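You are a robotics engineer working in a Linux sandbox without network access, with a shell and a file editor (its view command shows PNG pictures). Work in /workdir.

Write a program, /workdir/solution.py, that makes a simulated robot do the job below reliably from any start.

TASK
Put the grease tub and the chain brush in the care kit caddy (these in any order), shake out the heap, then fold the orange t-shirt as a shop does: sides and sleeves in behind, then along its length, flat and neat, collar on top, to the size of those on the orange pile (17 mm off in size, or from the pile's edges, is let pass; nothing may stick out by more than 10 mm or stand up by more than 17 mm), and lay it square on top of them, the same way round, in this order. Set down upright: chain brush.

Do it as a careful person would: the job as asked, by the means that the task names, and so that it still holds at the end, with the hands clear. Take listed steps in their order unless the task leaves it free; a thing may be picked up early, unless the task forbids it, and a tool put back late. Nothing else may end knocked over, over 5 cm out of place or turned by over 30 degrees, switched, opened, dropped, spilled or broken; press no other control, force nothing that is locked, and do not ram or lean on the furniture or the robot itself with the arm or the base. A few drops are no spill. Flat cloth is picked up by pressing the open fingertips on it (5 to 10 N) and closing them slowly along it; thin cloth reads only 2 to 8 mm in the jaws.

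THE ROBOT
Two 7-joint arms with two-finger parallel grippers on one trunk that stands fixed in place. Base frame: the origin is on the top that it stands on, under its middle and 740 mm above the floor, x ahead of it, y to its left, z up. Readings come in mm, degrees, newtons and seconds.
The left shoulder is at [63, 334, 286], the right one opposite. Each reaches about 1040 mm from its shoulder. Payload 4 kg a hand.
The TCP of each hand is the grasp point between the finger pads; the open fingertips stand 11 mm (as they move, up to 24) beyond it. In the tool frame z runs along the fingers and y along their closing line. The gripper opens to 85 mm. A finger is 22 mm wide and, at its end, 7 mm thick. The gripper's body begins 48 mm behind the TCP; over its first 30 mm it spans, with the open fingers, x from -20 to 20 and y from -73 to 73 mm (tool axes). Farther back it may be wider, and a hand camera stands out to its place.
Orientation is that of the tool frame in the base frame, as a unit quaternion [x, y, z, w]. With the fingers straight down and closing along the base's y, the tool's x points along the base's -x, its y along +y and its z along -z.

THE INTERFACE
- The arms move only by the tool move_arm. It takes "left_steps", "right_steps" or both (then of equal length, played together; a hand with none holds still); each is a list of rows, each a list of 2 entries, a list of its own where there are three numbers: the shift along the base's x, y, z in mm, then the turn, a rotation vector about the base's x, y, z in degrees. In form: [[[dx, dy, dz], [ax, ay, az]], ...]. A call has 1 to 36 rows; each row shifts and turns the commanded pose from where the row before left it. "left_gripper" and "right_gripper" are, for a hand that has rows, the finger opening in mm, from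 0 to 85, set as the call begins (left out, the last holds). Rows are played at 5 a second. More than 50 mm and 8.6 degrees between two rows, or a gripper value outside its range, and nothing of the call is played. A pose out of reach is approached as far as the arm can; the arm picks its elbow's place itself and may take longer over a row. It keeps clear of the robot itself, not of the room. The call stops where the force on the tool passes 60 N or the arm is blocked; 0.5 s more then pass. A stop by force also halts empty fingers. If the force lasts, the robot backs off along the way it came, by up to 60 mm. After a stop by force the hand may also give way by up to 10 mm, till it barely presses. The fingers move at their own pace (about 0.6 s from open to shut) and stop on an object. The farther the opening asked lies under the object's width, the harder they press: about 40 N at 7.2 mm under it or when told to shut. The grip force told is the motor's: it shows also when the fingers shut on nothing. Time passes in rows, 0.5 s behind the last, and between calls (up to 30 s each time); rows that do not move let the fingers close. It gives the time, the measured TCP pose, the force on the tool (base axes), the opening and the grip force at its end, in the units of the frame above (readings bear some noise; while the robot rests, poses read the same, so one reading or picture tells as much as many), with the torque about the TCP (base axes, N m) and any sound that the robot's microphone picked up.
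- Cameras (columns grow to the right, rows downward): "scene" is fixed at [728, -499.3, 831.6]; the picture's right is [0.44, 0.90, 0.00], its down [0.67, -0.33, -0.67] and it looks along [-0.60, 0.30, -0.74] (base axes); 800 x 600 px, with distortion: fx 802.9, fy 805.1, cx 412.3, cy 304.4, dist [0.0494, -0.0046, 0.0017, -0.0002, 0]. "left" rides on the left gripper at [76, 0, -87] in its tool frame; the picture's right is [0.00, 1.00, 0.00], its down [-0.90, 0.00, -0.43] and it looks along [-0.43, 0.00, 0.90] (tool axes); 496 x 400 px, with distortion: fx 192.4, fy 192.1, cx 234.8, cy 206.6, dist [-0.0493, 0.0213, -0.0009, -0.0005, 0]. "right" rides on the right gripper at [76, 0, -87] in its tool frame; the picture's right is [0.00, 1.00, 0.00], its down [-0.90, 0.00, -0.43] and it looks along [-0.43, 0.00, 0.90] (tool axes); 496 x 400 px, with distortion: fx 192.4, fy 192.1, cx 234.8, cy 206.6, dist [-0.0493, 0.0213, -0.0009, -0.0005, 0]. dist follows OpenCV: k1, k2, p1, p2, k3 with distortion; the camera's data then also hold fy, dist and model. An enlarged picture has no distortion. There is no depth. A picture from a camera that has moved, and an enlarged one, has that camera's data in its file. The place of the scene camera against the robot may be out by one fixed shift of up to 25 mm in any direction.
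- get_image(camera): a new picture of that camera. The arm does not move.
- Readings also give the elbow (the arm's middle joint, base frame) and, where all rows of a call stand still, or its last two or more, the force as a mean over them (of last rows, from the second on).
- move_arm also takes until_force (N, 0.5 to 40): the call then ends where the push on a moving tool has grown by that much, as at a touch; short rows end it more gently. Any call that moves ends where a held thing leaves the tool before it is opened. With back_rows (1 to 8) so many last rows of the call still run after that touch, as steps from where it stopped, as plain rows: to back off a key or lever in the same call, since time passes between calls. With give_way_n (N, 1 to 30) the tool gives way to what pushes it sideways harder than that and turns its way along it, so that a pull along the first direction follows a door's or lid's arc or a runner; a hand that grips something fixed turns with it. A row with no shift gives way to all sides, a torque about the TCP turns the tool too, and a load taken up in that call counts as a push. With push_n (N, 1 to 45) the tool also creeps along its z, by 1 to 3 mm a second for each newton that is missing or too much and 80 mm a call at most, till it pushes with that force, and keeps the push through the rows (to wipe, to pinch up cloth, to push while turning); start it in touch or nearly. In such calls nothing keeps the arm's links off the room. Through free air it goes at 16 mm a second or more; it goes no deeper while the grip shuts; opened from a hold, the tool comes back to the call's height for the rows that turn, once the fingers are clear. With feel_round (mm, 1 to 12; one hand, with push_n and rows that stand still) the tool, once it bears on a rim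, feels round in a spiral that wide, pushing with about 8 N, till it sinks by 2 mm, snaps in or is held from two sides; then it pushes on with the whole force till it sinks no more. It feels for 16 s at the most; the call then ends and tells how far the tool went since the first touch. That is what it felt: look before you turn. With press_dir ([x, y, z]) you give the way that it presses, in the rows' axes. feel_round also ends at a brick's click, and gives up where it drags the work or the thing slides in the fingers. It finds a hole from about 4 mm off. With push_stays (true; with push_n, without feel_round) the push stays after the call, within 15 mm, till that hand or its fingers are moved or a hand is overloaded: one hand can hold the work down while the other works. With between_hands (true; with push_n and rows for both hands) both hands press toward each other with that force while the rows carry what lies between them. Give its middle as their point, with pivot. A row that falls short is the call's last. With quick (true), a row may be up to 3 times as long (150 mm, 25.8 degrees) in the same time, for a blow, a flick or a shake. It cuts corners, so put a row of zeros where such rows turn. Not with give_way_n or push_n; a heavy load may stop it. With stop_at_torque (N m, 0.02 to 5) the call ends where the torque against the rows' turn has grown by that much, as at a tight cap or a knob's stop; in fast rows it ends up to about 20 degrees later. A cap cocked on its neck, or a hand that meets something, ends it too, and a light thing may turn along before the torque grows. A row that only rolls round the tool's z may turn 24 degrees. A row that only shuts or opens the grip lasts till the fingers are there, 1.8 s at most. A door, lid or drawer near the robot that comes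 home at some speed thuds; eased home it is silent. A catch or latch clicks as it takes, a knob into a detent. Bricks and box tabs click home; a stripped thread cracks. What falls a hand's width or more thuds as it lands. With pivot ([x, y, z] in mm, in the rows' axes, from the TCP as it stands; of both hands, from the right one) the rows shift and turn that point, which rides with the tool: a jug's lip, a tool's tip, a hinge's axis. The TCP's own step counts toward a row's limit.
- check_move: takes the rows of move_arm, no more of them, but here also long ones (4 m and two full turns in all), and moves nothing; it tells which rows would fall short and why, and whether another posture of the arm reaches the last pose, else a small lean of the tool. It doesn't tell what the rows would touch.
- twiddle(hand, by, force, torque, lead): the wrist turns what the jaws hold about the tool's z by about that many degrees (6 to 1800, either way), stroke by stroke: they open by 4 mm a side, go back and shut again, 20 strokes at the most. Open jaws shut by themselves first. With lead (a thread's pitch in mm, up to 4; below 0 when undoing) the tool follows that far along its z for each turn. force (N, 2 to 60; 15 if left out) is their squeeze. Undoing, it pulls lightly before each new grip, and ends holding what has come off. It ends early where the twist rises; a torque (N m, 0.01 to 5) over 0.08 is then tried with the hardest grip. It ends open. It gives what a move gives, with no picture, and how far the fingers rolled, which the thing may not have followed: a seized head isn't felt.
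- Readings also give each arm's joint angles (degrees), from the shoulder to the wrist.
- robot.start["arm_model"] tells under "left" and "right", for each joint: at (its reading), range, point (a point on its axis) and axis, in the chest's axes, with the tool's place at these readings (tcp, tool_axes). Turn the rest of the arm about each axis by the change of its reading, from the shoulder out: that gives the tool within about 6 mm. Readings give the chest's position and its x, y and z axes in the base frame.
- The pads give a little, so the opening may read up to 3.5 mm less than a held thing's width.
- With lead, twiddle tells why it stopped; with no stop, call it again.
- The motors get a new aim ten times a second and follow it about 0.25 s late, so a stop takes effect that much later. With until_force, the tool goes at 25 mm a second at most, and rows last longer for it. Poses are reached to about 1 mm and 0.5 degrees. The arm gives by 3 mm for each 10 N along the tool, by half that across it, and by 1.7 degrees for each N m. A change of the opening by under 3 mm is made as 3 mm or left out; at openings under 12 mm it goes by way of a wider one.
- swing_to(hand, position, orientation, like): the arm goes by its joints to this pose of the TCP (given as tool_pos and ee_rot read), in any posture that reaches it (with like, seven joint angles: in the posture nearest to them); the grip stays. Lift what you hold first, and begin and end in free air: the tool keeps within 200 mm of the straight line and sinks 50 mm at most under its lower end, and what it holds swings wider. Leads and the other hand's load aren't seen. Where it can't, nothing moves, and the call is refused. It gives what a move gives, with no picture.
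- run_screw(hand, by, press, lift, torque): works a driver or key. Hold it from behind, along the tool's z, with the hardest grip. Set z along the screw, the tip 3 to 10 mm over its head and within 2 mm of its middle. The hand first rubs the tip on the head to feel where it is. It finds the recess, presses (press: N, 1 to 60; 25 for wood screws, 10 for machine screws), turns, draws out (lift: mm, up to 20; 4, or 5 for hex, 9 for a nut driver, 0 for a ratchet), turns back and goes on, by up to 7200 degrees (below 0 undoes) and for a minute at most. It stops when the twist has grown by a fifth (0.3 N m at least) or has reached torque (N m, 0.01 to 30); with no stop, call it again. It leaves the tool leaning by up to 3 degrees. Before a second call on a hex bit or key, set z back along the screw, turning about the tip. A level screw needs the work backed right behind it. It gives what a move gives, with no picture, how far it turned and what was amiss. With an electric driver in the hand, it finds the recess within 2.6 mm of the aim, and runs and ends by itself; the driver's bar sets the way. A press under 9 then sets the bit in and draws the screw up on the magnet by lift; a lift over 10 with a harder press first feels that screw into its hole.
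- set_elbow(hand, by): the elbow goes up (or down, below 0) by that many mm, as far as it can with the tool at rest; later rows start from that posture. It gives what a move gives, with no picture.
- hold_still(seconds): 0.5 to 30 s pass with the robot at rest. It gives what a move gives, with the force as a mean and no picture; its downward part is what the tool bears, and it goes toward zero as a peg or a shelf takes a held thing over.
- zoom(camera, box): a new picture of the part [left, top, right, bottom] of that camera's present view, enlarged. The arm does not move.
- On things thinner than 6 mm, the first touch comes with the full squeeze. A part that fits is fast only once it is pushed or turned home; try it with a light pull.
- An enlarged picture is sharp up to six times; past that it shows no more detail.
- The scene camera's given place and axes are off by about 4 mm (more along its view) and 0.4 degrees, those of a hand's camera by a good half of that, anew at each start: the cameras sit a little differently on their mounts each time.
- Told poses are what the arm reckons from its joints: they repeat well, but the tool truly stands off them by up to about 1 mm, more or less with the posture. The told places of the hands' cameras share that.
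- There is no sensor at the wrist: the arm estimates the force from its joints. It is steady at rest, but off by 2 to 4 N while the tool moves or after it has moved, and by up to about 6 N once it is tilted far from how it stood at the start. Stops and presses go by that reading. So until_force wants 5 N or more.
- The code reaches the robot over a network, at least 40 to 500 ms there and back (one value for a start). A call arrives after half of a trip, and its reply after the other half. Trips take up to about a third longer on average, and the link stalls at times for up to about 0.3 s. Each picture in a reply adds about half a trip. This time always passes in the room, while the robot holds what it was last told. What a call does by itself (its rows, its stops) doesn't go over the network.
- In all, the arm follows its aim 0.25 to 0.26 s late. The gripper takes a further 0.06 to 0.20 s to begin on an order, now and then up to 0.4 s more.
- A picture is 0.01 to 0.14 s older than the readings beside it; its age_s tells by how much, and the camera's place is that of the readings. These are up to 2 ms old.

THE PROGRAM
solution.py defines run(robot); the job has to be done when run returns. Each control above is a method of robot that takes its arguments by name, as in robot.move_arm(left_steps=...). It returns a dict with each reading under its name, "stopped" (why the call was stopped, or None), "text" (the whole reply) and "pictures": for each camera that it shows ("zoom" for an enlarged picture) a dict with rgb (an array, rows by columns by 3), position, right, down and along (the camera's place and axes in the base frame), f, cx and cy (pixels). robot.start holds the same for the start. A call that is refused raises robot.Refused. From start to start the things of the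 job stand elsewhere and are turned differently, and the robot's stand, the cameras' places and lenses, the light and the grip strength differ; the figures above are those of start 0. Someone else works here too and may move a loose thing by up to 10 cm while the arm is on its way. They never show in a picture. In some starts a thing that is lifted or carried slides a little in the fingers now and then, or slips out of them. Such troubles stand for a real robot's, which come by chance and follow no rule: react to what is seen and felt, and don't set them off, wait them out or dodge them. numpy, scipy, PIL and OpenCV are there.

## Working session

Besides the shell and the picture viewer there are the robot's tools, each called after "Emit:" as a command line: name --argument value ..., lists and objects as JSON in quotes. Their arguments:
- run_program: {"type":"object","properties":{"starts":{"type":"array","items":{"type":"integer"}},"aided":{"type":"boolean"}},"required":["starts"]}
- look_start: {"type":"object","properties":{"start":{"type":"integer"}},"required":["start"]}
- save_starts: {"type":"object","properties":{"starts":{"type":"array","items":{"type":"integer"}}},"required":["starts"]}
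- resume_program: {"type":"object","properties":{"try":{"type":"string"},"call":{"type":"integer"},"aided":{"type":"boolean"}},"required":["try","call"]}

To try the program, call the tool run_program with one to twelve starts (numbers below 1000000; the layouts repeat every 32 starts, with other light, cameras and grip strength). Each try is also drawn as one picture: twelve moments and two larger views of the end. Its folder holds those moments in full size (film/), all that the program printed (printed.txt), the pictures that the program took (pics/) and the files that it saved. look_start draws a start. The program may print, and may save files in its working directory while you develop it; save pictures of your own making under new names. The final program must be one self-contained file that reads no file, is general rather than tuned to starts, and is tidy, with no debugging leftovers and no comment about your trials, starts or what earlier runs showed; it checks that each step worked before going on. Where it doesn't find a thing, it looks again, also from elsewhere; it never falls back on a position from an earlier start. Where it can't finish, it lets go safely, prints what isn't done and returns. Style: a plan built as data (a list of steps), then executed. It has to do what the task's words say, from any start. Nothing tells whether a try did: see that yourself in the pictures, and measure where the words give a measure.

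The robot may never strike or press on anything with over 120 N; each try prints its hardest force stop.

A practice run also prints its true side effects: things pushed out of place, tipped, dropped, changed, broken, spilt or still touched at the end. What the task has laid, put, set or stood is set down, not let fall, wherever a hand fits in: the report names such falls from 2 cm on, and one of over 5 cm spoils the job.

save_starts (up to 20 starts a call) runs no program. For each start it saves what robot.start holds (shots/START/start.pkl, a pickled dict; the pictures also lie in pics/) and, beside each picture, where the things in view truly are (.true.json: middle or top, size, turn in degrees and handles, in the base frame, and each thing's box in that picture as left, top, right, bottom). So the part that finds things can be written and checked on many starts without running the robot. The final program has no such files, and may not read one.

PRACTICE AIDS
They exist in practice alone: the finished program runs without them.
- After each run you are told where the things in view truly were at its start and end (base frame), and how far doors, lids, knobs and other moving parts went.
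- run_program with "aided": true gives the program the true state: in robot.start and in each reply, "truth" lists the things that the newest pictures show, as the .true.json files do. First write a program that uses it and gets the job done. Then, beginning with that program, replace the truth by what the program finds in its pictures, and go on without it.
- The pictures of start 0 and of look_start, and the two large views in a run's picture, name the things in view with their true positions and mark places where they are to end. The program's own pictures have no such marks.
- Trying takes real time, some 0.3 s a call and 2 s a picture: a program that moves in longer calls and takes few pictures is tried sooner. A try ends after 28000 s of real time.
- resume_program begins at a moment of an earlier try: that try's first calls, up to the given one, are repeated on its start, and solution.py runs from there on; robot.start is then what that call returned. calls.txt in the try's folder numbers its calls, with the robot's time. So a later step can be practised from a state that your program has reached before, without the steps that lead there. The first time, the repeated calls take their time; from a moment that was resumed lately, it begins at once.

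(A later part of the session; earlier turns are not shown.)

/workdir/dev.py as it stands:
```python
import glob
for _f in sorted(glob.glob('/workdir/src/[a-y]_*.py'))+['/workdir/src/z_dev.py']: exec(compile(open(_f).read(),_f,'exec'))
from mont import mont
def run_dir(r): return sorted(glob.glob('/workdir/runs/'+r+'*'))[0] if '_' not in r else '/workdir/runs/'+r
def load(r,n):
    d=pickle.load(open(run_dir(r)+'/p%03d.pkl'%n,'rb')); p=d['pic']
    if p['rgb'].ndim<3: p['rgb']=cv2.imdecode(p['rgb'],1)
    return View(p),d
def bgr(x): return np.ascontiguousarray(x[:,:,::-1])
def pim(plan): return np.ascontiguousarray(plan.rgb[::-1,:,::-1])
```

Emit:
run_program --starts '[1,5,6,7,10,11,12,15,19,21,22,23]' --aided true

```text
start 1: the program ran to its end; ended at 178 s after 77 calls; force stops 0; side effects: club tee is still touched; picture: runs/054_start1/film.png
truly, at the start (base frame, mm): grease tub middle [354.0, -359.0, 19.0], turned -55.0 degrees; care kit caddy top [375.0, -542.0, 4.0], turned -45.0 degrees; chain brush middle [296.0, -424.0, 18.0], turned -60.0 degrees; orange t-shirt middle [402.0, -88.0, 22.0], its own corners (two of the hem, then the upper outer ends) [[354.0, -59.0, 3.0], [409.0, -89.0, 2.0], [368.0, -150.0, 1.0], [473.0, 12.0, 2.0]], the middle of its top edge [457.0, -107.0, 2.0], 22% lying open; care kit caddy middle [405.0, -511.0, 11.0], turned -45.0 degrees; oil bottle middle [391.0, -320.0, 44.0], turned -45.0 degrees; bottle cap middle [248.0, -463.0, 10.0], turned -45.0 degrees; wash bottle middle [435.0, -276.0, 49.0], turned -45.0 degrees; bottle cap middle [214.0, -497.0, 10.0], turned -45.0 degrees; yellow polishing cloth middle [588.0, -296.0, 16.0], its own corners [[612.0, -311.0, 1.0], [546.0, -372.0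, 1.0], [654.0, -355.0, 48.0], [689.0, -218.0, 1.0]], 27% lying open
truly, at the end (base frame, mm): grease tub middle [423.0, -534.0, 23.0], turned -55.0 degrees; chain brush middle [341.0, -540.0, 22.0], turned -62.0 degrees; orange t-shirt middle [314.0, -51.0, 5.0], its own corners (two of the hem, then the upper outer ends) [[72.0, 67.0, 8.0], [352.0, 214.0, 7.0], [548.0, -19.0, 17.0], [212.0, -256.0, 13.0]], the middle of its top edge [403.0, -225.0, 7.0], 94% lying open; oil bottle middle [391.0, -320.0, 44.0], turned -45.0 degrees; bottle cap middle [248.0, -463.0, 10.0], turned -45.0 degrees; wash bottle middle [435.0, -276.0, 49.0], turned -45.0 degrees; bottle cap middle [214.0, -497.0, 10.0], turned -45.0 degrees; yellow polishing cloth middle [588.0, -296.0, 16.0], its own corners [[612.0, -311.0, 1.0], [546.0, -372.0, 1.0], [654.0, -355.0, 48.0], [689.0, -218.0, 1.0]], 27% lying open; care kit caddy middle [405.0, -511.0, 11.0], turned -45.0 degrees
TROUBLE stretch the sleeves stopped in row 1 (right hand): the held thing left the tool; the commanded pose is now the measured one

start 5: the program ran to its end; ended at 84 s after 44 calls; force stops 0; side effects: club tee is still touched; picture: runs/054_start5/film.png
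truly, at the start (base frame, mm): grease tub middle [275.0, -295.0, 19.0], turned -45.0 degrees; care kit caddy top [304.0, -471.0, 4.0], turned -45.0 degrees; chain brush middle [236.0, -365.0, 18.0], turned -43.0 degrees; orange t-shirt middle [350.0, 29.0, 22.0], its own corners (two of the hem, then the upper outer ends) [[310.0, 68.0, 3.0], [357.0, 27.0, 2.0], [304.0, -24.0, 1.0], [442.0, 111.0, 1.0]], the middle of its top edge [400.0, -1.0, 2.0], 22% lying open; care kit caddy middle [335.0, -440.0, 11.0], turned -45.0 degrees; wash bottle middle [364.0, -206.0, 49.0], turned -45.0 degrees; oil bottle middle [320.0, -250.0, 44.0], turned -45.0 degrees; bottle cap middle [178.0, -392.0, 10.0], turned -45.0 degrees; yellow polishing cloth middle [517.0, -225.0, 16.0], its own corners [[541.0, -240.0, 1.0], [476.0, -301.0, 1.0], [583.0, -285.0, 48.0], [618.0, -147.0, 1.0]], 27% lying open; bottle cap middle [144.0, -426.0, 10.0], turned -45.0 degrees
truly, at the end (base frame, mm): grease tub middle [354.0, -465.0, 23.0], turned -45.0 degrees; care kit caddy top [304.0, -471.0, 4.0], turned -45.0 degrees; chain brush middle [269.0, -470.0, 22.0], turned -43.0 degrees; orange t-shirt middle [171.0, 100.0, 258.0], its own corners (two of the hem, then the upper outer ends) [[182.0, 113.0, 430.0], [121.0, 103.0, 348.0], [197.0, 18.0, 82.0], [103.0, 188.0, 141.0]], the middle of its top edge [117.0, 140.0, 95.0], 13% lying open
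TROUBLE open the heap stopped in row 18 (right hand): the held thing left the tool; the commanded pose is now the measured one

start 6: the program ran to its end; ended at 207 s after 86 calls; force stops 0; side effects: none; picture: runs/054_start6/film.png
truly, at the start (base frame, mm): grease tub middle [278.0, -289.0, 19.0], turned -22.0 degrees; care kit caddy top [304.0, -471.0, 4.0], turned -45.0 degrees; chain brush middle [235.0, -355.0, 18.0], turned -61.0 degrees; orange t-shirt middle [308.0, -2.0, 22.0], its own corners (two of the hem, then the upper outer ends) [[259.0, 24.0, 3.0], [315.0, -2.0, 2.0], [279.0, -66.0, 1.0], [373.0, 103.0, 2.0]], the middle of its top edge [364.0, -17.0, 2.0], 22% lying open; yellow polishing cloth middle [517.0, -226.0, 16.0], its own corners [[541.0, -240.0, 1.0], [475.0, -301.0, 1.0], [583.0, -285.0, 48.0], [618.0, -148.0, 1.0]], 27% lying open; wash bottle middle [364.0, -206.0, 49.0], turned -45.0 degrees; care kit caddy middle [334.0, -441.0, 11.0], turned -45.0 degrees; oil bottle middle [320.0, -250.0, 44.0], turned -45.0 degrees; bottle cap middle [177.0, -392.0, 10.0], turned -45.0 degrees; bottle cap middle [144.0, -426.0, 10.0], turned -45.0 degrees
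truly, at the end (base frame, mm): grease tub middle [354.0, -467.0, 23.0], turned -22.0 degrees; care kit caddy top [304.0, -471.0, 4.0], turned -45.0 degrees; chain brush middle [271.0, -474.0, 22.0], turned -61.0 degrees; orange t-shirt middle [252.0, 13.0, 6.0], its own corners (two of the hem, then the upper outer ends) [[13.0, 78.0, 32.0], [234.0, 255.0, 8.0], [498.0, 85.0, 1.0], [109.0, -175.0, 3.0]], the middle of its top edge [356.0, -131.0, 2.0], 86% lying open; folded orange t-shirt middle [-162.0, 221.0, 52.0], turned -35.0 degrees; folded orange t-shirt middle [-158.0, 233.0, 31.0], turned -34.0 degrees; oil bottle middle [320.0, -250.0, 44.0], turned -45.0 degrees; folded orange t-shirt middle [-165.0, 231.0, 10.0], turned -37.0 degrees; bottle cap middle [177.0, -392.0, 10.0], turned -45.0 degrees; wash bottle middle [364.0, -206.0, 49.0], turned -45.0 degrees; bottle cap middle [144.0, -426.0, 10.0], turned -45.0 degrees; care kit caddy middle [334.0, -441.0, 11.0], turned -45.0 degrees; yellow polishing cloth middle [517.0, -226.0, 16.0], its own corners [[541.0, -240.0, 1.0], [475.0, -301.0, 1.0], [583.0, -285.0, 48.0], [618.0, -148.0, 1.0]], 27% lying open
TROUBLE fold the first side in a pose was out of reach

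start 7: the program crashed; ended at 185 s after 81 calls; force stops 0; side effects: club tee is still touched; picture: runs/054_start7/film.png
truly, at the start (base frame, mm): grease tub middle [277.0, -294.0, 19.0], turned -50.0 degrees; care kit caddy top [304.0, -471.0, 4.0], turned -45.0 degrees; chain brush middle [234.0, -350.0, 18.0], turned -46.0 degrees; orange t-shirt middle [399.0, -14.0, 22.0], its own corners (two of the hem, then the upper outer ends) [[343.0, -14.0, 3.0], [405.0, -11.0, 2.0], [403.0, -84.0, 1.0], [407.0, 109.0, 2.0]], the middle of its top edge [455.0, -1.0, 2.0], 22% lying open; care kit caddy middle [335.0, -440.0, 11.0], turned -45.0 degrees; wash bottle middle [364.0, -206.0, 49.0], turned -45.0 degrees; yellow polishing cloth middle [517.0, -225.0, 16.0], its own corners [[541.0, -240.0, 1.0], [476.0, -301.0, 1.0], [583.0, -285.0, 48.0], [618.0, -147.0, 1.0]], 27% lying open; oil bottle middle [320.0, -250.0, 44.0], turned -45.0 degrees; bottle cap middle [178.0, -392.0, 10.0], turned -45.0 degrees; bottle cap middle [144.0, -426.0, 10.0], turned -45.0 degrees
truly, at the end (base frame, mm): grease tub middle [350.0, -463.0, 23.0], turned -50.0 degrees; care kit caddy top [304.0, -471.0, 4.0], turned -45.0 degrees; chain brush middle [266.0, -468.0, 22.0], turned -46.0 degrees; orange t-shirt middle [264.0, 19.0, 5.0], its own corners (two of the hem, then the upper outer ends) [[27.0, 125.0, 18.0], [292.0, 265.0, 4.0], [511.0, 51.0, 3.0], [92.0, -167.0, 3.0]], the middle of its top edge [354.0, -145.0, 2.0], 92% lying open; oil bottle middle [320.0, -250.0, 44.0], turned -45.0 degrees; bottle cap middle [178.0, -392.0, 10.0], turned -45.0 degrees; wash bottle middle [364.0, -206.0, 49.0], turned -45.0 degrees; bottle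 cap middle [144.0, -426.0, 10.0], turned -45.0 degrees; yellow polishing cloth middle [517.0, -225.0, 16.0], its own corners [[541.0, -240.0, 1.0], [476.0, -301.0, 1.0], [583.0, -285.0, 48.0], [618.0, -147.0, 1.0]], 27% lying open; care kit caddy middle [335.0, -440.0, 11.0], turned -45.0 degrees; folded orange t-shirt middle [-213.0, 140.0, 31.0], turned -58.0 degrees; folded orange t-shirt middle [-226.0, 141.0, 52.0], turned -59.0 degrees; folded orange t-shirt middle [-223.0, 143.0, 10.0], turned -60.0 degrees
Traceback (most recent call last):
  File "solution.py", line 1394, in run
    action(job, *arguments)
    ~~~~~~^^^^^^^^^^^^^^^^^
  File "solution.py", line 1169, in stretch_sleeves
    locate_shirt(job)
    ~~~~~~~~~~~~^^^^^
  File "solution.py", line 1109, in locate_shirt
    plan, mask = survey(job)
                 ~~~~~~^^^^^
  File "solution.py", line 1117, in survey
    arms.travel({"left": [moved(arms.aim["left"][:4], up=100), viewpoint(job.shirt.place(0, y) - [0, 25], height, -90)],
    ~~~~~~~~~~~^^^^^^^^^^^^^^^^^^^^^^^^^^^^^^^^^^^^^^^^^^^^^^^^^^^^^^^^^^^^^^^^^^^^^^^^^^^^^^^^^^^^^^^^^^^^^^^^^^^^^^^^^
  File "solution.py", line 373, in travel
    self.untwist(hand, 3)
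    ~~~~~~~~~~~~^^^^^^^^^
  File "solution.py", line 474, in untwist
    self.swing(hand, self.aim[hand])
    ~~~~~~~~~~^^^^^^^^^^^^^^^^^^^^^^
  File "solution.py", line 462, in swing
    reply = self.robot.swing_to(hand=hand, position=(BENCH @ q[:3] - TCP_TO_TIP * axes[:, 2]).tolist(),
Refused: 1978.6477763464436 is not a number from -1000 to 1000

start 10: the program ran to its end; ended at 191 s after 83 calls; force stops 0; side effects: none; picture: runs/054_start10/film.png
truly, at the start (base frame, mm): grease tub middle [361.0, -369.0, 19.0], turned -28.0 degrees; care kit caddy top [375.0, -542.0, 4.0], turned -45.0 degrees; chain brush middle [288.0, -403.0, 18.0], turned -48.0 degrees; orange t-shirt middle [384.0, -83.0, 22.0], its own corners (two of the hem, then the upper outer ends) [[332.0, -63.0, 3.0], [391.0, -82.0, 2.0], [362.0, -150.0, 1.0], [436.0, 28.0, 2.0]], the middle of its top edge [441.0, -92.0, 2.0], 22% lying open; care kit caddy middle [405.0, -511.0, 11.0], turned -45.0 degrees; wash bottle middle [435.0, -276.0, 49.0], turned -45.0 degrees; bottle cap middle [248.0, -463.0, 10.0], turned -45.0 degrees; bottle cap middle [214.0, -497.0, 10.0], turned -45.0 degrees; oil bottle middle [391.0, -320.0, 44.0], turned -45.0 degrees; yellow polishing cloth middle [588.0, -296.0, 16.0], its own corners [[612.0, -311.0, 1.0], [546.0, -372.0, 1.0], [654.0, -355.0, 48.0], [689.0, -218.0, 1.0]], 27% lying open
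truly, at the end (base frame, mm): grease tub middle [423.0, -532.0, 23.0], turned -27.0 degrees; care kit caddy top [375.0, -542.0, 4.0], turned -45.0 degrees; chain brush middle [337.0, -539.0, 22.0], turned -49.0 degrees; orange t-shirt middle [294.0, -68.0, 6.0], its own corners (two of the hem, then the upper outer ends) [[61.0, 45.0, 15.0], [342.0, 189.0, 8.0], [536.0, -22.0, 3.0], [125.0, -235.0, 3.0]], the middle of its top edge [380.0, -225.0, 2.0], 89% lying open; folded orange t-shirt middle [-127.0, 144.0, 52.0], turned -52.0 degrees; folded orange t-shirt middle [-115.0, 146.0, 31.0], turned -51.0 degrees; folded orange t-shirt middle [-122.0, 145.0, 10.0], turned -53.0 degrees; bottle cap middle [248.0, -463.0, 10.0], turned -45.0 degrees; oil bottle middle [391.0, -320.0, 44.0], turned -45.0 degrees; bottle cap middle [214.0, -497.0, 10.0], turned -45.0 degrees; wash bottle middle [435.0, -276.0, 49.0], turned -45.0 degrees; care kit caddy middle [405.0, -511.0, 11.0], turned -45.0 degrees
TROUBLE fold the first side in stopped in row 5 (left hand): the arm was blocked (upper arm on something outside); the commanded pose is now the measured one

start 11: the program ran to its end; ended at 225 s after 96 calls; force stops 0; side effects: none; picture: runs/054_start11/film.png
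truly, at the start (base frame, mm): grease tub middle [276.0, -302.0, 19.0], turned -38.0 degrees; care kit caddy top [304.0, -471.0, 4.0], turned -45.0 degrees; chain brush middle [229.0, -352.0, 18.0], turned -41.0 degrees; orange t-shirt middle [322.0, 13.0, 22.0], its own corners (two of the hem, then the upper outer ends) [[267.0, 25.0, 3.0], [329.0, 16.0, 2.0], [311.0, -56.0, 1.0], [356.0, 132.0, 2.0]], the middle of its top edge [380.0, 14.0, 2.0], 22% lying open; wash bottle middle [364.0, -206.0, 49.0], turned -45.0 degrees; oil bottle middle [320.0, -250.0, 44.0], turned -45.0 degrees; care kit caddy middle [335.0, -440.0, 11.0], turned -45.0 degrees; yellow polishing cloth middle [517.0, -225.0, 16.0], its own corners [[541.0, -240.0, 1.0], [476.0, -301.0, 1.0], [583.0, -285.0, 48.0], [618.0, -147.0, 1.0]], 27% lying open; bottle cap middle [178.0, -392.0, 10.0], turned -45.0 degrees; bottle cap middle [144.0, -426.0, 10.0], turned -45.0 degrees
truly, at the end (base frame, mm): grease tub middle [355.0, -462.0, 23.0], turned -38.0 degrees; care kit caddy top [304.0, -471.0, 4.0], turned -45.0 degrees; chain brush middle [269.0, -468.0, 22.0], turned -44.0 degrees; orange t-shirt middle [278.0, 20.0, 7.0], its own corners (two of the hem, then the upper outer ends) [[124.0, 185.0, 9.0], [286.0, 271.0, 6.0], [510.0, 40.0, 2.0], [340.0, -85.0, 13.0]], the middle of its top edge [350.0, -158.0, 2.0], 71% lying open; yellow polishing cloth middle [517.0, -225.0, 16.0], its own corners [[541.0, -240.0, 1.0], [476.0, -301.0, 1.0], [583.0, -285.0, 48.0], [618.0, -147.0, 1.0]], 27% lying open; wash bottle middle [364.0, -206.0, 49.0], turned -45.0 degrees; oil bottle middle [320.0, -250.0, 44.0], turned -45.0 degrees
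TROUBLE fold the second side in stopped in row 4 (left hand): the arm was blocked (upper arm on something outside); the commanded pose is now the measured one

start 12: the program ran to its end; ended at 422 s after 191 calls; force stops 0; side effects: none; picture: runs/054_start12/film.png
truly, at the start (base frame, mm): grease tub middle [276.0, -290.0, 19.0], turned 44.0 degrees; care kit caddy top [304.0, -471.0, 4.0], turned -45.0 degrees; chain brush middle [211.0, -325.0, 18.0], turned -40.0 degrees; orange t-shirt middle [382.0, -18.0, 22.0], its own corners (two of the hem, then the upper outer ends) [[327.0, -9.0, 3.0], [388.0, -15.0, 2.0], [374.0, -88.0, 1.0], [410.0, 102.0, 2.0]], the middle of its top edge [439.0, -15.0, 2.0], 22% lying open; care kit caddy middle [335.0, -440.0, 11.0], turned -45.0 degrees; oil bottle middle [320.0, -250.0, 44.0], turned -45.0 degrees; wash bottle middle [364.0, -206.0, 49.0], turned -45.0 degrees; bottle cap middle [178.0, -392.0, 10.0], turned -45.0 degrees; yellow polishing cloth middle [517.0, -225.0, 16.0], its own corners [[541.0, -240.0, 1.0], [476.0, -301.0, 1.0], [583.0, -285.0, 48.0], [618.0, -147.0, 1.0]], 27% lying open; bottle cap middle [144.0, -426.0, 10.0], turned -45.0 degrees
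truly, at the end (base frame, mm): grease tub middle [356.0, -461.0, 23.0], turned 43.0 degrees; care kit caddy top [304.0, -471.0, 4.0], turned -45.0 degrees; chain brush middle [273.0, -468.0, 22.0], turned -40.0 degrees; orange t-shirt middle [-177.0, 178.0, 75.0], its own corners (two of the hem, then the upper outer ends) [[-128.0, 253.0, 68.0], [-117.0, 177.0, 70.0], [-155.0, 228.0, 70.0], [-114.0, 196.0, 85.0]], the middle of its top edge [-71.0, 223.0, 60.0], 28% lying open; folded orange t-shirt middle [-181.0, 173.0, 52.0], turned -59.0 degrees; folded orange t-shirt middle [-168.0, 172.0, 31.0], turned -58.0 degrees; folded orange t-shirt middle [-177.0, 175.0, 10.0], turned -60.0 degrees; wash bottle middle [364.0, -206.0, 49.0], turned -45.0 degrees; oil bottle middle [320.0, -250.0, 44.0], turned -45.0 degrees

start 15: the program ran to its end; ended at 403 s after 205 calls; force stops 0; side effects: none; picture: runs/054_start15/film.png
truly, at the start (base frame, mm): grease tub middle [285.0, -312.0, 19.0], turned -43.0 degrees; care kit caddy top [304.0, -471.0, 4.0], turned -45.0 degrees; chain brush middle [217.0, -343.0, 18.0], turned -52.0 degrees; orange t-shirt middle [369.0, 2.0, 22.0], its own corners (two of the hem, then the upper outer ends) [[317.0, 21.0, 3.0], [376.0, 3.0, 2.0], [348.0, -65.0, 1.0], [419.0, 114.0, 1.0]], the middle of its top edge [426.0, -6.0, 2.0], 22% lying open; wash bottle middle [364.0, -206.0, 49.0], turned -45.0 degrees; yellow polishing cloth middle [517.0, -225.0, 16.0], its own corners [[541.0, -240.0, 1.0], [476.0, -301.0, 1.0], [583.0, -285.0, 48.0], [618.0, -147.0, 1.0]], 27% lying open; oil bottle middle [320.0, -250.0, 44.0], turned -45.0 degrees; care kit caddy middle [335.0, -440.0, 11.0],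 turned -45.0 degrees; bottle cap middle [178.0, -392.0, 10.0], turned -45.0 degrees; bottle cap middle [144.0, -426.0, 10.0], turned -45.0 degrees
truly, at the end (base frame, mm): grease tub middle [355.0, -464.0, 23.0], turned -43.0 degrees; care kit caddy top [304.0, -471.0, 4.0], turned -45.0 degrees; chain brush middle [269.0, -470.0, 22.0], turned -52.0 degrees; orange t-shirt middle [-258.0, 193.0, 75.0], its own corners (two of the hem, then the upper outer ends) [[-201.0, 255.0, 64.0], [-333.0, 223.0, 21.0], [-238.0, 242.0, 79.0], [-209.0, 146.0, 67.0]], the middle of its top edge [-181.0, 225.0, 74.0], 25% lying open; folded orange t-shirt middle [-236.0, 190.0, 52.0], turned -46.0 degrees; folded orange t-shirt middle [-226.0, 197.0, 31.0], turned -45.0 degrees; folded orange t-shirt middle [-234.0, 194.0, 10.0], turned -47.0 degrees; wash bottle middle [364.0, -206.0, 49.0], turned -45.0 degrees; oil bottle middle [320.0, -250.0, 44.0], turned -45.0 degrees

start 19: the program ran to its end; ended at 406 s after 194 calls; force stops 0; side effects: none; picture: runs/054_start19/film.png
truly, at the start (base frame, mm): grease tub middle [277.0, -288.0, 19.0], turned -160.0 degrees; care kit caddy top [304.0, -471.0, 4.0], turned -45.0 degrees; chain brush middle [233.0, -349.0, 18.0], turned -53.0 degrees; orange t-shirt middle [389.0, -5.0, 22.0], its own corners (two of the hem, then the upper outer ends) [[333.0, 2.0, 3.0], [395.0, -2.0, 2.0], [384.0, -75.0, 1.0], [411.0, 116.0, 2.0]], the middle of its top edge [446.0, 2.0, 2.0], 22% lying open; care kit caddy middle [334.0, -441.0, 11.0], turned -45.0 degrees; yellow polishing cloth middle [517.0, -226.0, 16.0], its own corners [[541.0, -240.0, 1.0], [475.0, -301.0, 1.0], [583.0, -285.0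, 48.0], [618.0, -148.0, 1.0]], 27% lying open; wash bottle middle [364.0, -206.0, 49.0], turned -45.0 degrees; oil bottle middle [320.0, -250.0, 44.0], turned -45.0 degrees; bottle cap middle [177.0, -392.0, 10.0], turned -45.0 degrees; bottle cap middle [144.0, -426.0, 10.0], turned -45.0 degrees
truly, at the end (base frame, mm): grease tub middle [352.0, -462.0, 23.0], turned -160.0 degrees; care kit caddy top [304.0, -471.0, 4.0], turned -45.0 degrees; chain brush middle [268.0, -470.0, 22.0], turned -54.0 degrees; orange t-shirt middle [-149.0, 193.0, 67.0], its own corners (two of the hem, then the upper outer ends) [[-80.0, 182.0, 15.0], [-44.0, 187.0, 1.0], [-162.0, 214.0, 67.0], [-165.0, 188.0, 73.0]], the middle of its top edge [-134.0, 311.0, 37.0], 27% lying open; folded orange t-shirt middle [-188.0, 193.0, 52.0], turned -33.0 degrees; folded orange t-shirt middle [-183.0, 204.0, 31.0], turned -32.0 degrees; folded orange t-shirt middle [-191.0, 203.0, 10.0], turned -34.0 degrees; wash bottle middle [364.0, -206.0, 49.0], turned -45.0 degrees; oil bottle middle [320.0, -250.0, 44.0], turned -45.0 degrees

start 21: the program ran to its end; ended at 374 s after 191 calls; force stops 0; side effects: none; picture: runs/054_start21/film.png
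truly, at the start (base frame, mm): grease tub middle [274.0, -288.0, 19.0], turned -48.0 degrees; care kit caddy top [304.0, -471.0, 4.0], turned -45.0 degrees; chain brush middle [219.0, -344.0, 18.0], turned -59.0 degrees; orange t-shirt middle [324.0, -4.0, 22.0], its own corners (two of the hem, then the upper outer ends) [[268.0, -5.0, 3.0], [330.0, -1.0, 2.0], [328.0, -74.0, 1.0], [331.0, 118.0, 1.0]], the middle of its top edge [380.0, 9.0, 2.0], 22% lying open; care kit caddy middle [334.0, -441.0, 11.0], turned -45.0 degrees; bottle cap middle [177.0, -392.0, 10.0], turned -45.0 degrees; bottle cap middle [144.0, -426.0, 10.0], turned -45.0 degrees; wash bottle middle [364.0, -206.0, 49.0], turned -45.0 degrees; oil bottle middle [320.0, -250.0, 44.0], turned -45.0 degrees; yellow polishing cloth middle [517.0, -226.0, 16.0], its own corners [[541.0, -240.0, 1.0], [475.0, -301.0, 1.0], [583.0, -285.0, 48.0], [618.0, -148.0, 1.0]], 27% lying open
truly, at the end (base frame, mm): grease tub middle [352.0, -463.0, 23.0], turned -49.0 degrees; care kit caddy top [304.0, -471.0, 4.0], turned -45.0 degrees; chain brush middle [270.0, -470.0, 22.0], turned -59.0 degrees; orange t-shirt middle [-234.0, 185.0, 75.0], its own corners (two of the hem, then the upper outer ends) [[-222.0, 237.0, 69.0], [-185.0, 227.0, 69.0], [-240.0, 223.0, 79.0], [-201.0, 231.0, 88.0]], the middle of its top edge [-173.0, 262.0, 86.0], 27% lying open; folded orange t-shirt middle [-229.0, 182.0, 52.0], turned -27.0 degrees; folded orange t-shirt middle [-222.0, 190.0, 31.0], turned -26.0 degrees; folded orange t-shirt middle [-231.0, 189.0, 10.0], turned -28.0 degrees; wash bottle middle [364.0, -206.0, 49.0], turned -45.0 degrees; oil bottle middle [320.0, -250.0, 44.0], turned -45.0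 degrees

start 22: the program crashed; ended at 176 s after 80 calls; force stops 0; side effects: club tee is still touched; picture: runs/054_start22/film.png
truly, at the start (base frame, mm): grease tub middle [285.0, -296.0, 19.0], turned -42.0 degrees; care kit caddy top [304.0, -471.0, 4.0], turned -45.0 degrees; chain brush middle [216.0, -325.0, 18.0], turned -42.0 degrees; orange t-shirt middle [311.0, -17.0, 22.0], its own corners (two of the hem, then the upper outer ends) [[258.0, 0.0, 3.0], [318.0, -16.0, 2.0], [294.0, -85.0, 1.0], [356.0, 97.0, 2.0]], the middle of its top edge [369.0, -22.0, 2.0], 22% lying open; care kit caddy middle [335.0, -440.0, 11.0], turned -45.0 degrees; wash bottle middle [364.0, -206.0, 49.0], turned -45.0 degrees; yellow polishing cloth middle [517.0, -225.0, 16.0], its own corners [[541.0, -240.0, 1.0], [476.0, -301.0, 1.0], [583.0, -285.0, 48.0], [618.0, -147.0, 1.0]], 27% lying open; oil bottle middle [320.0, -250.0, 44.0], turned -45.0 degrees; bottle cap middle [178.0, -392.0, 10.0], turned -45.0 degrees; bottle cap middle [144.0, -426.0, 10.0], turned -45.0 degrees
truly, at the end (base frame, mm): grease tub middle [354.0, -462.0, 23.0], turned -42.0 degrees; care kit caddy top [304.0, -471.0, 4.0], turned -45.0 degrees; chain brush middle [270.0, -468.0, 22.0], turned -46.0 degrees; orange t-shirt middle [286.0, 30.0, 6.0], its own corners (two of the hem, then the upper outer ends) [[50.0, 119.0, 11.0], [302.0, 274.0, 13.0], [497.0, 95.0, 2.0], [125.0, -181.0, 2.0]], the middle of its top edge [375.0, -122.0, 2.0], 88% lying open; oil bottle middle [320.0, -250.0, 44.0], turned -45.0 degrees; bottle cap middle [178.0, -392.0, 10.0], turned -45.0 degrees; wash bottle middle [364.0, -206.0, 49.0], turned -45.0 degrees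; bottle cap middle [144.0, -426.0, 10.0], turned -45.0 degrees; yellow polishing cloth middle [517.0, -225.0, 16.0], its own corners [[541.0, -240.0, 1.0], [476.0, -301.0, 1.0], [583.0, -285.0, 48.0], [618.0, -147.0, 1.0]], 27% lying open; care kit caddy middle [335.0, -440.0, 11.0], turned -45.0 degrees
Traceback (most recent call last):
  File "solution.py", line 1394, in run
    action(job, *arguments)
    ~~~~~~^^^^^^^^^^^^^^^^^
  File "solution.py", line 1169, in stretch_sleeves
    locate_shirt(job)
    ~~~~~~~~~~~~^^^^^
  File "solution.py", line 1109, in locate_shirt
    plan, mask = survey(job)
                 ~~~~~~^^^^^
  File "solution.py", line 1117, in survey
    arms.travel({"left": [moved(arms.aim["left"][:4], up=100), viewpoint(job.shirt.place(0, y) - [0, 25], height, -90)],
    ~~~~~~~~~~~^^^^^^^^^^^^^^^^^^^^^^^^^^^^^^^^^^^^^^^^^^^^^^^^^^^^^^^^^^^^^^^^^^^^^^^^^^^^^^^^^^^^^^^^^^^^^^^^^^^^^^^^^
  File "solution.py", line 373, in travel
    self.untwist(hand, 3)
    ~~~~~~~~~~~~^^^^^^^^^
  File "solution.py", line 474, in untwist
    self.swing(hand, self.aim[hand])
    ~~~~~~~~~~^^^^^^^^^^^^^^^^^^^^^^
  File "solution.py", line 462, in swing
    reply = self.robot.swing_to(hand=hand, position=(BENCH @ q[:3] - TCP_TO_TIP * axes[:, 2]).tolist(),
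Refused: 1813.0927739500646 is not a number from -1000 to 1000

start 23: the program ran to its end; ended at 394 s after 197 calls; force stops 0; side effects: none; picture: runs/054_start23/film.png
truly, at the start (base frame, mm): grease tub middle [269.0, -286.0, 19.0], turned -53.0 degrees; care kit caddy top [304.0, -471.0, 4.0], turned -45.0 degrees; chain brush middle [217.0, -342.0, 18.0], turned -44.0 degrees; orange t-shirt middle [341.0, 7.0, 22.0], its own corners (two of the hem, then the upper outer ends) [[288.0, 24.0, 3.0], [348.0, 8.0, 2.0], [323.0, -61.0, 1.0], [387.0, 121.0, 2.0]], the middle of its top edge [398.0, 1.0, 2.0], 22% lying open; yellow polishing cloth middle [517.0, -226.0, 16.0], its own corners [[541.0, -240.0, 1.0], [475.0, -301.0, 1.0], [583.0, -285.0, 48.0], [618.0, -148.0, 1.0]], 27% lying open; wash bottle middle [364.0, -206.0, 49.0], turned -45.0 degrees; care kit caddy middle [334.0, -441.0, 11.0], turned -45.0 degrees; oil bottle middle [320.0, -250.0, 44.0], turned -45.0 degrees
truly, at the end (base frame, mm): grease tub middle [351.0, -460.0, 23.0], turned -54.0 degrees; care kit caddy top [304.0, -471.0, 4.0], turned -45.0 degrees; chain brush middle [268.0, -465.0, 22.0], turned -45.0 degrees; orange t-shirt middle [-232.0, 107.0, 77.0], its own corners (two of the hem, then the upper outer ends) [[-191.0, 160.0, 64.0], [-249.0, 107.0, 67.0], [-189.0, 94.0, 73.0], [-195.0, 86.0, 78.0]], the middle of its top edge [-126.0, 177.0, 65.0], 28% lying open; folded orange t-shirt middle [-210.0, 105.0, 52.0], turned -45.0 degrees; folded orange t-shirt middle [-201.0, 113.0, 31.0], turned -44.0 degrees; folded orange t-shirt middle [-209.0, 109.0, 10.0], turned -46.0 degrees; wash bottle middle [364.0, -206.0, 49.0],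 turned -45.0 degrees; oil bottle middle [320.0, -250.0, 44.0], turned -45.0 degrees
```

```bash
cd /workdir && for s in 1 7 6 10 11 5; do echo "--- $s"; grep -av " pic " runs/054_start$s/log.txt | sed 's/ r *[0-9]* t/ t/' | cut -c1-200 | tail -$([ $s = 7 ] && echo 14 || echo 7); done; grep -a "^cuffs\|^taut" runs/054_*/log.txt | sed 's/runs.054_//; s/log.txt://; s/\.0//g' | paste -s | fold -w 3000
```

```text
--- 1
#75 l  5 t174.8 [399, 374, 1, -17, 0, 0] e2.0 F [0, -2, 6] gap 32.0  sw-21 q 48 57 26 72 -27 56 44 
#75 r  5 t174.8 [315, -41, 0, -17, -5, -17] e1.3 F [0, 0, 6] gap 34.5  sw-1 q 29 34 0 142 0 21 -90 
#76 l  2 t177.3 [399, 373, 2, -17, 0, 0] e2.8 F [1, -3, 6] gap 2.3  sw-21 q 48 57 26 72 -27 56 44 
#76 r  2 t177.3 [314, -43, 4, -17, -5, -17] e4.7 F [-1, 0, 18] gap 11.3  sw0 q 29 34 0 142 0 22 -90 
#77 l  1 t178.3 [398, 374, 17, -17, 0, 0] e1.0 F [1, -2, 0] gap 2.3  sw-21 q 48 55 26 72 -26 58 44 
#77 r  1 t178.3 [315, -42, 17, -17, -5, -17] e0.9 F [0, -3, -2] gap 0.0  sw0 q 29 31 0 141 0 25 -90 
TROUBLE stopped in row 1 (right hand): the held thing left the tool; the commanded pose is now the measured one
--- 7
#74 l  5 t170.4 [315, 379, 3, -15, -2, 3] e2.8 F [0, 2, 5] gap 31.9  sw-31 q 59 53 41 90 -37 51 54 
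#74 r  5 t170.4 [189, 17, 4, -15, 4, -6] e4.0 F [3, 2, 12] gap 32.8  sw-7 q 59 32 -12 139 24 17 -153 
#75 l  2 t172.6 [316, 379, 3, -15, -2, 3] e3.1 F [-1, 0, 6] gap 2.9  sw-31 q 59 53 41 90 -38 51 55 
#75 r  2 t172.6 [189, 16, 5, -15, 4, -7] e4.2 F [-1, -1, 14] gap 2.0  sw-7 q 59 32 -12 139 23 18 -153 
#76 l  1 t173.5 [316, 379, 18, -15, -2, 3] e0.8 F [0, 0, 0] gap 2.9  sw-31 q 59 52 42 90 -36 53 54 
#76 r  1 t173.5 [189, 15, 19, -15, 4, -7] e0.5 F [-1, -1, 2] gap 2.0  sw-8 q 57 29 -15 138 21 22 -152 
#77 l 20 t178.2 [321, 405, 18, -15, 0, 18] e1.6 F [0, -1, 0] gap 2.9 {'until_force': 6} sw-40 q 71 56 51 93 -32 45 46 
#77 r 20 t178.2 [172, -47, 18, -15, -5, -17] e0.8 F [0, 0, 3] gap 2.0 {'until_force': 6} sw-16 q 41 34 -28 141 12 22 -139 
taut False [[237.0, -122.0], [-240.0, -151.0]]
#78 l  1 t179.1 [321, 405, 8, -15, 0, 18] e1.3 F [0, -1, 2] gap 2.9  sw-39 q 70 57 50 94 -33 43 46 
#78 r  1 t179.1 [173, -48, 9, -15, -5, -17] e1.2 F [1, 0, 3] gap 2.0  sw-16 q 42 36 -26 141 13 20 -139 
#79 l  2 t180.5 [321, 405, 8, -15, 0, 18] e0.9 F [1, -1, 3] gap 29.7  sw-39 q 70 57 50 94 -33 43 46 TIGHT {'wall': (9, 0)}
#79 r  2 t180.5 [173, -48, 9, -15, -5, -17] e1.9 F [0, -2, 8] gap 29.9  sw-16 q 42 36 -26 141 13 20 -139 
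#80 swing left [ 71.  57.  50.  94. -33.  44.  46.] [43. 48.  1. 92. 26. 42. -2.] 184.6 [ 0.1  0.2  0.3  0.2 -0.2 -0.2]  gap 29.7
--- 6
grips -1 [[143.0, -394.0], [239.0, -160.0]]
#85 l 13 t203.9 [-36, 52, 131, -1, 3, -13] e0.8 F [0, -1, 1] gap 29.7  sw3 q 53 3 -40 140 -7 25 -42 
#85 r 13 t203.9 [196, -48, 130, -1, 0, -8] e0.4 F [1, 4, -1] gap 30.0  sw-5 q 10 5 -58 138 1 45 -116 
   > left hand out of reach, approached as far as the arm can: row 4 (row 4: the arm would meet the robot's body; short by 8.0 mm and 3.0 degrees)
#86 l  7 t206.6 [-35, 52, 61, -1, 22, 5] e57.3 F [-1, 0, 0] gap 32.4  sw3 q 121 23 -6 140 56 30 -134 TIGHT {'post': (-8, 5)}
#86 r  7 t206.6 [196, -48, 51, -1, 9, -16] e49.5 F [0, 2, 0] gap 32.7  sw-20 q 44 30 -38 137 26 39 -151 
TROUBLE a pose was out of reach
--- 10
#82 r 11 t188.6 [264, -84, 130, -19, -4, -17] e0.5 F [0, 0, 2] gap 30.4  sw0 q 37 3 -3 141 -3 52 -102 
   > the left upper arm leant on something, up to 74 N
   > hardest press of base, trunk or arm so far: 62 N
   > stopped in row 5 (left hand): the arm was blocked (upper arm on something outside); the commanded pose is now the measured one
#83 l  7 t190.8 [25, 76, 66, -20, -9, -36] e65.5 F [-2, -2, 0] gap 32.8  sw21 q 20 37 -34 139 -49 21 63 TIGHT {'wall': (-34, 7), 'bench': (8, 7), 'post': (-10, 2)}
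#83 r  7 t190.8 [264, -83, 70, -19, 16, -21] e65.2 F [-1, 0, -1] gap 33.2  sw0 q 72 22 3 142 7 40 -138 
TROUBLE stopped in row 5 (left hand): the arm was blocked (upper arm on something outside); the commanded pose is now the measured one
--- 11
#95 l 12 t222.7 [28, 380, 131, -18, 2, 3] e1.4 F [0, -1, 1] gap 24.4  sw2 q 0 4 -23 136 6 36 35 
#95 r 12 t222.7 [320, 387, 130, -19, 4, 7] e0.9 F [0, 0, 1] gap 23.7  sw-15 q 30 40 -22 80 22 55 -121 
   > the left upper arm leant on something, up to 21 N
   > stopped in row 4 (left hand): the arm was blocked (upper arm on something outside); the commanded pose is now the measured one
#96 l  5 t225.1 [28, 382, 26, -18, -4, 1] e26.3 F [0, -1, 1] gap 32.5  sw5 q 14 26 -10 139 22 18 17 TIGHT {'wall': (2, 5)}
#96 r  5 t225.1 [318, 387, 27, -19, -4, 7] e26.3 F [-1, 0, 1] gap 31.7  sw-20 q 23 50 -25 84 21 42 -118 TIGHT {'wall': (9, 2)}
TROUBLE stopped in row 4 (left hand): the arm was blocked (upper arm on something outside); the commanded pose is now the measured one
--- 5
#41 r  7 t76.8 [227, 384, 100, 83, -17, 17] e1.3 F [0, 0, -2] gap 40.0  sw-15 q 24 39 -22 95 -7 31 2 TIGHT {'wall': (8, 7)}
#42 r  5 t78.4 [228, 384, 7, 82, -12, 21] e4.0 F [1, -1, 6] gap 34.8  sw-13 q 31 46 -17 104 -4 9 0 TIGHT {'wall': (7, 0)}
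#43 r  2 t79.7 [226, 385, 5, 83, -12, 21] e2.3 F [1, 0, 3] gap 1.5  sw-13 q 31 47 -17 104 -4 9 0 
   > stopped in row 18 (right hand): the held thing left the tool; the commanded pose is now the measured one
#44 l 20 t84.1 [60, 214, 477, 0, 0, 0] e94.5 F [-1, 0, 0] gap 4.4  sw2 q 74 -5 13 75 1 109 -15 
#44 r 20 t84.1 [390, 215, 475, 0, 5, 3] e94.6 F [1, 0, -1] gap 0.0  sw5 q 41 14 14 54 0 107 -72 
TROUBLE stopped in row 18 (right hand): the held thing left the tool; the commanded pose is now the measured one
start1/cuffs [[218, -132], [204, -90]] slack [24. 24.]	start10/cuffs [[203, -134], [182, -124]] slack [20. 66.]	start10/taut False [[223, -134], [-240, -124]]	start11/cuffs [[207, -137], [182, -99]] slack [33. 34.]	start11/taut False [[239, -137], [-216, -99]]	start12/cuffs [[214, -110], [176, -83]] slack [34. 36.]	start12/taut False [[240, -110], [-212, -83]]	start15/cuffs [[181, -90], [235, -158]] slack [52. 49.]	start15/taut False [[233, -90], [-240, -158]]	start19/cuffs [[218, -138], [192, -78]] slack [31. 20.]	start19/taut False [[240, -138], [-212, -78]]	start21/cuffs [[216, -123], [189, -90]] slack [22. 32.]	start21/taut False [[238, -123], [-221, -90]]	start22/cuffs [[183, -150], [221, -112]] slack [46. 43.]	start22/taut False [[229, -150], [-240, -112]]	start23/cuffs [[224, -125], [218, -124]] slack [25. 43.]	start23/taut False [[240, -125], [-240, -124]]	start6/cuffs [[185, -75], [198, -178]] slack [44. 58.]	start6/taut False [[229, -75], [-240, -178]]	start7/cuffs [[211, -122], [174, -151]] slack [26. 71.]	start7/taut False [[237, -122], [-240, -151]]
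```

```bash
cd /workdir && python3 st.py 054 1.9 gacdef 12 15 19 21 23; grep -a "^shoulders\|^hangs\|stroke short" runs/054_*/log.txt | sed 's/runs.054_//; s/log.txt://'
```

```text
054_start12 34 top 56.0 h50,95,99 [30. 44. 46.] corners+neck [[-87, 95], [95, 94], [98, -81], [-84, -90], [-8, 69]]
054_start12 40 top 35.0 h50,95,99 [23. 30. 30.] corners+neck [[-87, 112], [67, 131], [98, -81], [-84, -91], [-14, 120]]
054_start15 34 top 55.0 h50,95,99 [28. 51. 52.] corners+neck [[-95, 87], [87, 80], [117, -85], [-85, -60], [-17, 63]]
054_start15 40 top 44.0 h50,95,99 [23. 35. 36.] corners+neck [[-93, 86], [91, 85], [112, -84], [-82, -62], [-13, 64]]
054_start19 34 top 54.0 h50,95,99 [25. 46. 48.] corners+neck [[-137, -37], [-151, 74], [82, 124], [72, -25], [25, 82]]
054_start19 40 top 39.0 h50,95,99 [17. 34. 35.] corners+neck [[-138, -38], [-152, 75], [89, 127], [69, -27], [19, 128]]
054_start21 34 top 55.0 h50,95,99 [31. 41. 44.] corners+neck [[-83, -98], [-83, 108], [82, 97], [100, -92], [-14, 65]]
054_start21 40 top 36.0 h50,95,99 [27. 34. 36.] corners+neck [[-83, -98], [-85, 112], [79, 104], [100, -92], [-14, 97]]
054_start23 34 top 56.0 h50,95,99 [29. 47. 48.] corners+neck [[-88, 83], [72, 106], [106, -88], [-73, -81], [0, 59]]
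054_start23 40 top 39.0 h50,95,99 [23. 34. 35.] corners+neck [[-85, 103], [70, 118], [110, -90], [-60, -93], [-8, 110]]
start12/shoulders [-105.   83.] 10.0 opening 73.0 fold -221.0 inner -61.0
start12/hangs 145.0 reach 166.0
start15/shoulders [-106.   76.] 14.0 opening 55.0 fold -210.0 inner -39.0
start15/hangs 197.0 reach 177.0
start19/shoulders [-97.  85.] 25.0 opening 68.0 fold -212.0 inner -42.0
start19/hangs 227.0 reach 175.0
start21/shoulders [-106.   83.] 13.0 opening 81.0 fold -224.0 inner -66.0
start21/hangs 139.0 reach 163.0
start23/shoulders [-103.   91.] -12.0 opening 84.0 fold -241.0 inner -94.0
start23/hangs 153.0 reach 152.0
```

View /workdir/v/a.png

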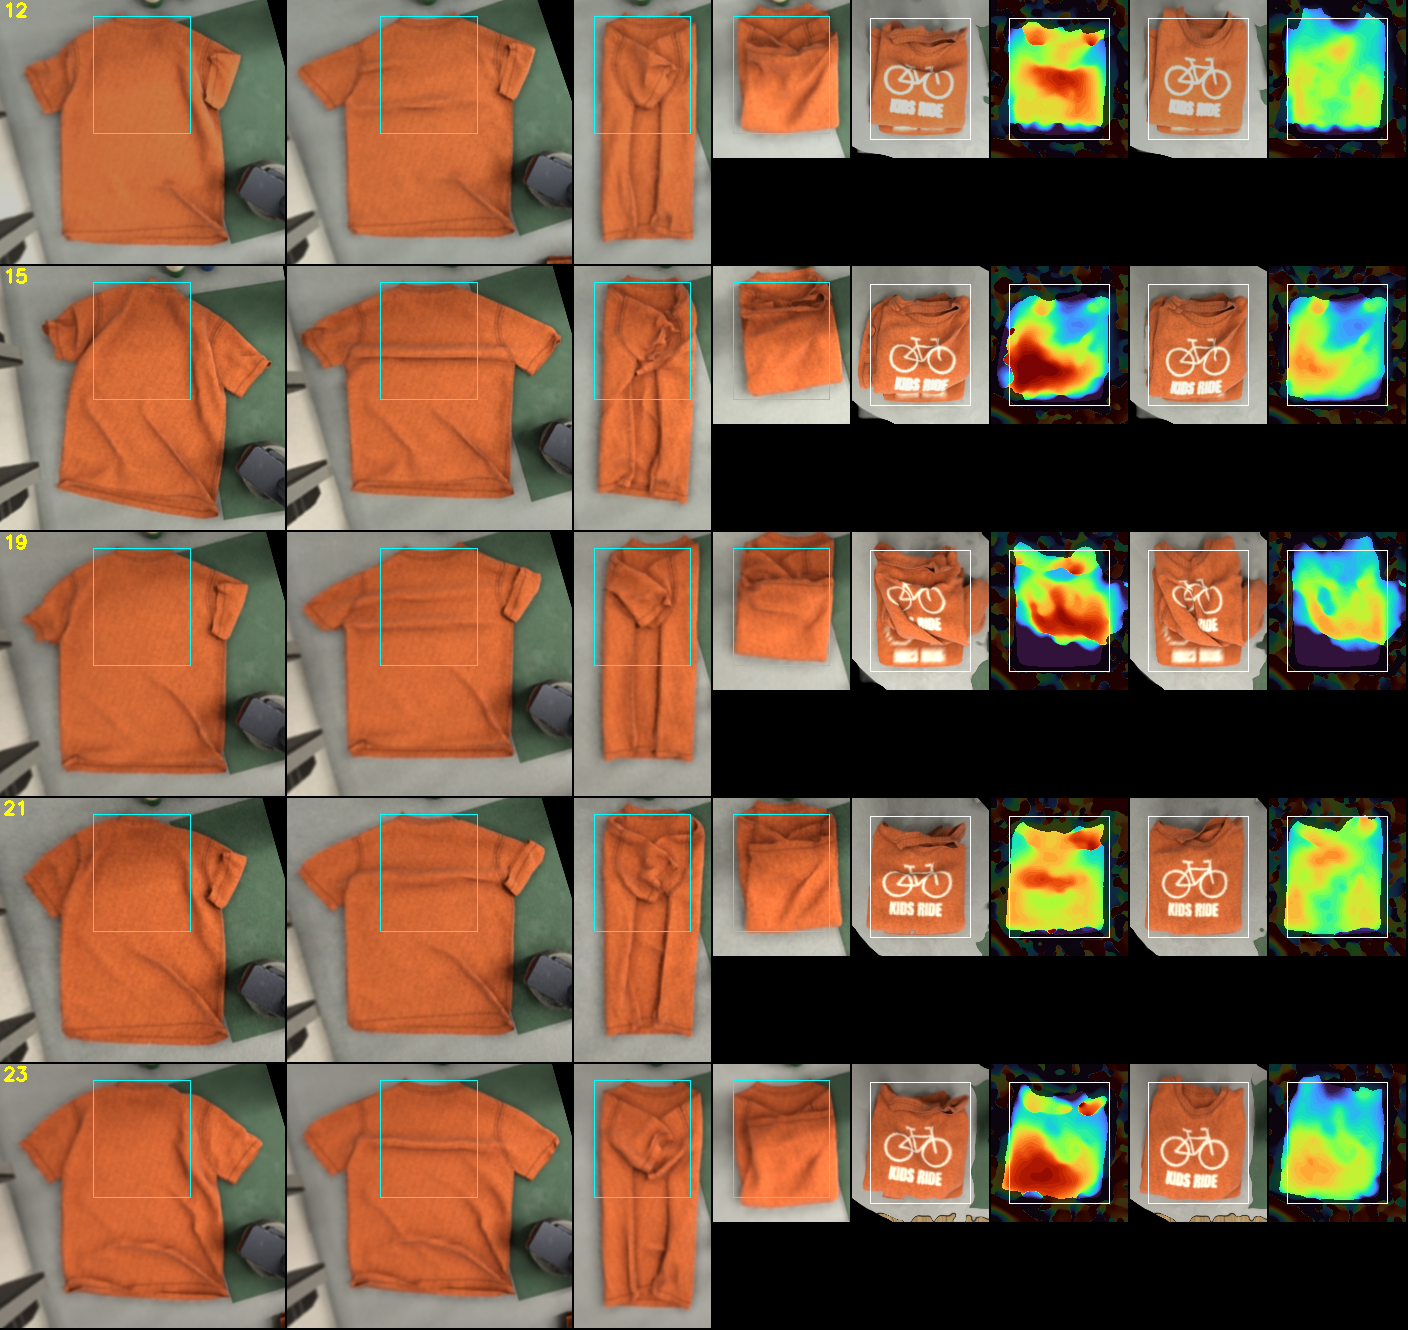

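```bash
cd /workdir && grep -h '"""\|^def' old_i_pile_A.py old_i_pile_H.py | cut -c1-170; sed -n '/^def lay_on_pile/,/^def pile_relief/p' old_i_pile_H.py | grep -v "#DEV" | cut -c1-200; python3 st.py 054 2.2 ga 1 6 7 10 11 22;  grep -a "^frame" runs/054_*/log.txt | sed 's/runs.054_//; s/log.txt://; s/misfit.*//' | paste -s
```

```text
def pass_post(arms, direction, yaw):
    """Swings the left arm between its own foot and the post, to the given side of them."""
def go_round(arms, first, last, yaw):
def find_pile(job):
def round_the_post(hand, poses):
    """The most that an elbow may swivel on the way to the pile: the right arm has to bend round the post."""
def package_outline(points, angle):
    """The frame (at the middle) and the size of the rectangle that a folded shirt fills."""
def abreast(frame, width, z):
    """Stops for both hands at the sides of a folded shirt."""
def take_package(job):
    """Pinches the folded shirt at both sides, just under its shoulders."""
def lay_on_pile(job):
def turn_package(job):
    """Pinches the fold at both corners and turns the package over, so that its chest lies on top."""
def stereo(arms, centre, z, yaw, hand="left"):
def look_at_pile(job):
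def pass_post(arms, direction, yaw):
    """Swings the left arm between its own foot and the post, to the given side of them."""
def go_round(arms, first, last, yaw):
def find_pile(job):
def round_the_post(hand, poses):
    """The most that an elbow may swivel on the way to the pile: the right arm has to bend round the post."""
def hanging(centre, facing, width, z):
    """Stops for both hands as they hold the package by its fold, its chest facing a direction."""
def carry_to_pile(job, width):
def lower_onto_pile(job, width):
def turn_package(job):
    """Pinches the fold at both corners and turns the package over, so that its chest lies on top."""
def lay_on_pile(job):
def release(job):
def withdraw(job, width):
def stereo(arms, centre, z, yaw, hand="left"):
def look_at_pile(job):
def lay_on_pile(job):
    pass


def release(job):
    arms, pile = job.arms, job.pile
    width = span(arms)
    arms.grip(HANDS, 36)
    arms.go({hand: [moved(arms.aim[hand], up=8), moved(arms.aim[hand], -22 * pile.along, 14), moved(arms.aim[hand], -22 * pile.along, 50)] for hand in HANDS}, step=12)
    withdraw(job, width)


def withdraw(job, width):
    arms, pile = job.arms, job.pile
    arms.steer(in_turn(*[hanging(pile.place(0, y), pile.angle, width, z) for y, z in ((-160, 150), (-60, 290))]), round_the_post, spacing=70)
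    arms.steer({"right": [[-50, 110, 300, 190], [200, 150, 300, 150]]}, round_the_post, spacing=70)


def stereo(arms, centre, z, yaw, hand="left"):
    views = []
    for side in (0, -1, 1):
        arms.travel({hand: viewpoint(centre + side * 70 * left_of(toward(yaw)), z + 330, yaw)})
        if not side:
            arms.untwist(hand)
        corners = [[*(centre + [a, b]), z] for a in (-150, 150) for b in (-150, 150)]
        views.append(arms.look(hand, arms.look(hand).box_round(corners)))
    return views


def look_at_pile(job):
    stereo(job.arms, job.pile.place(0, -115), 80, -120)
start1/frame [460. 127.] -17.1 	start10/frame [448. 116.] -17.9 	start10/frame [429.  95.] -18.9 	start11/frame [374. 138.] -16.9 	start11/frame [345. 128.] -18.4 	start12/frame [372. 141.] -15.7 	start12/frame [361. 122.] -19.1 	start15/frame [387. 179.] -8.7 	start15/frame [371. 167.] -15.8 	start19/frame [371. 142.] -15.3 	start19/frame [352. 148.] -16.1 	start21/frame [375. 137.] -15.8 	start21/frame [360. 132.] -16.7 	start22/frame [378. 155.] -13.4 	start23/frame [367. 138.] -16.5 	start23/frame [361. 148.] -15.2 	start6/frame [375. 189.] 1.5 	start6/frame [361. 188.] -1.1 	start7/frame [379. 145.] -14.9 
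```

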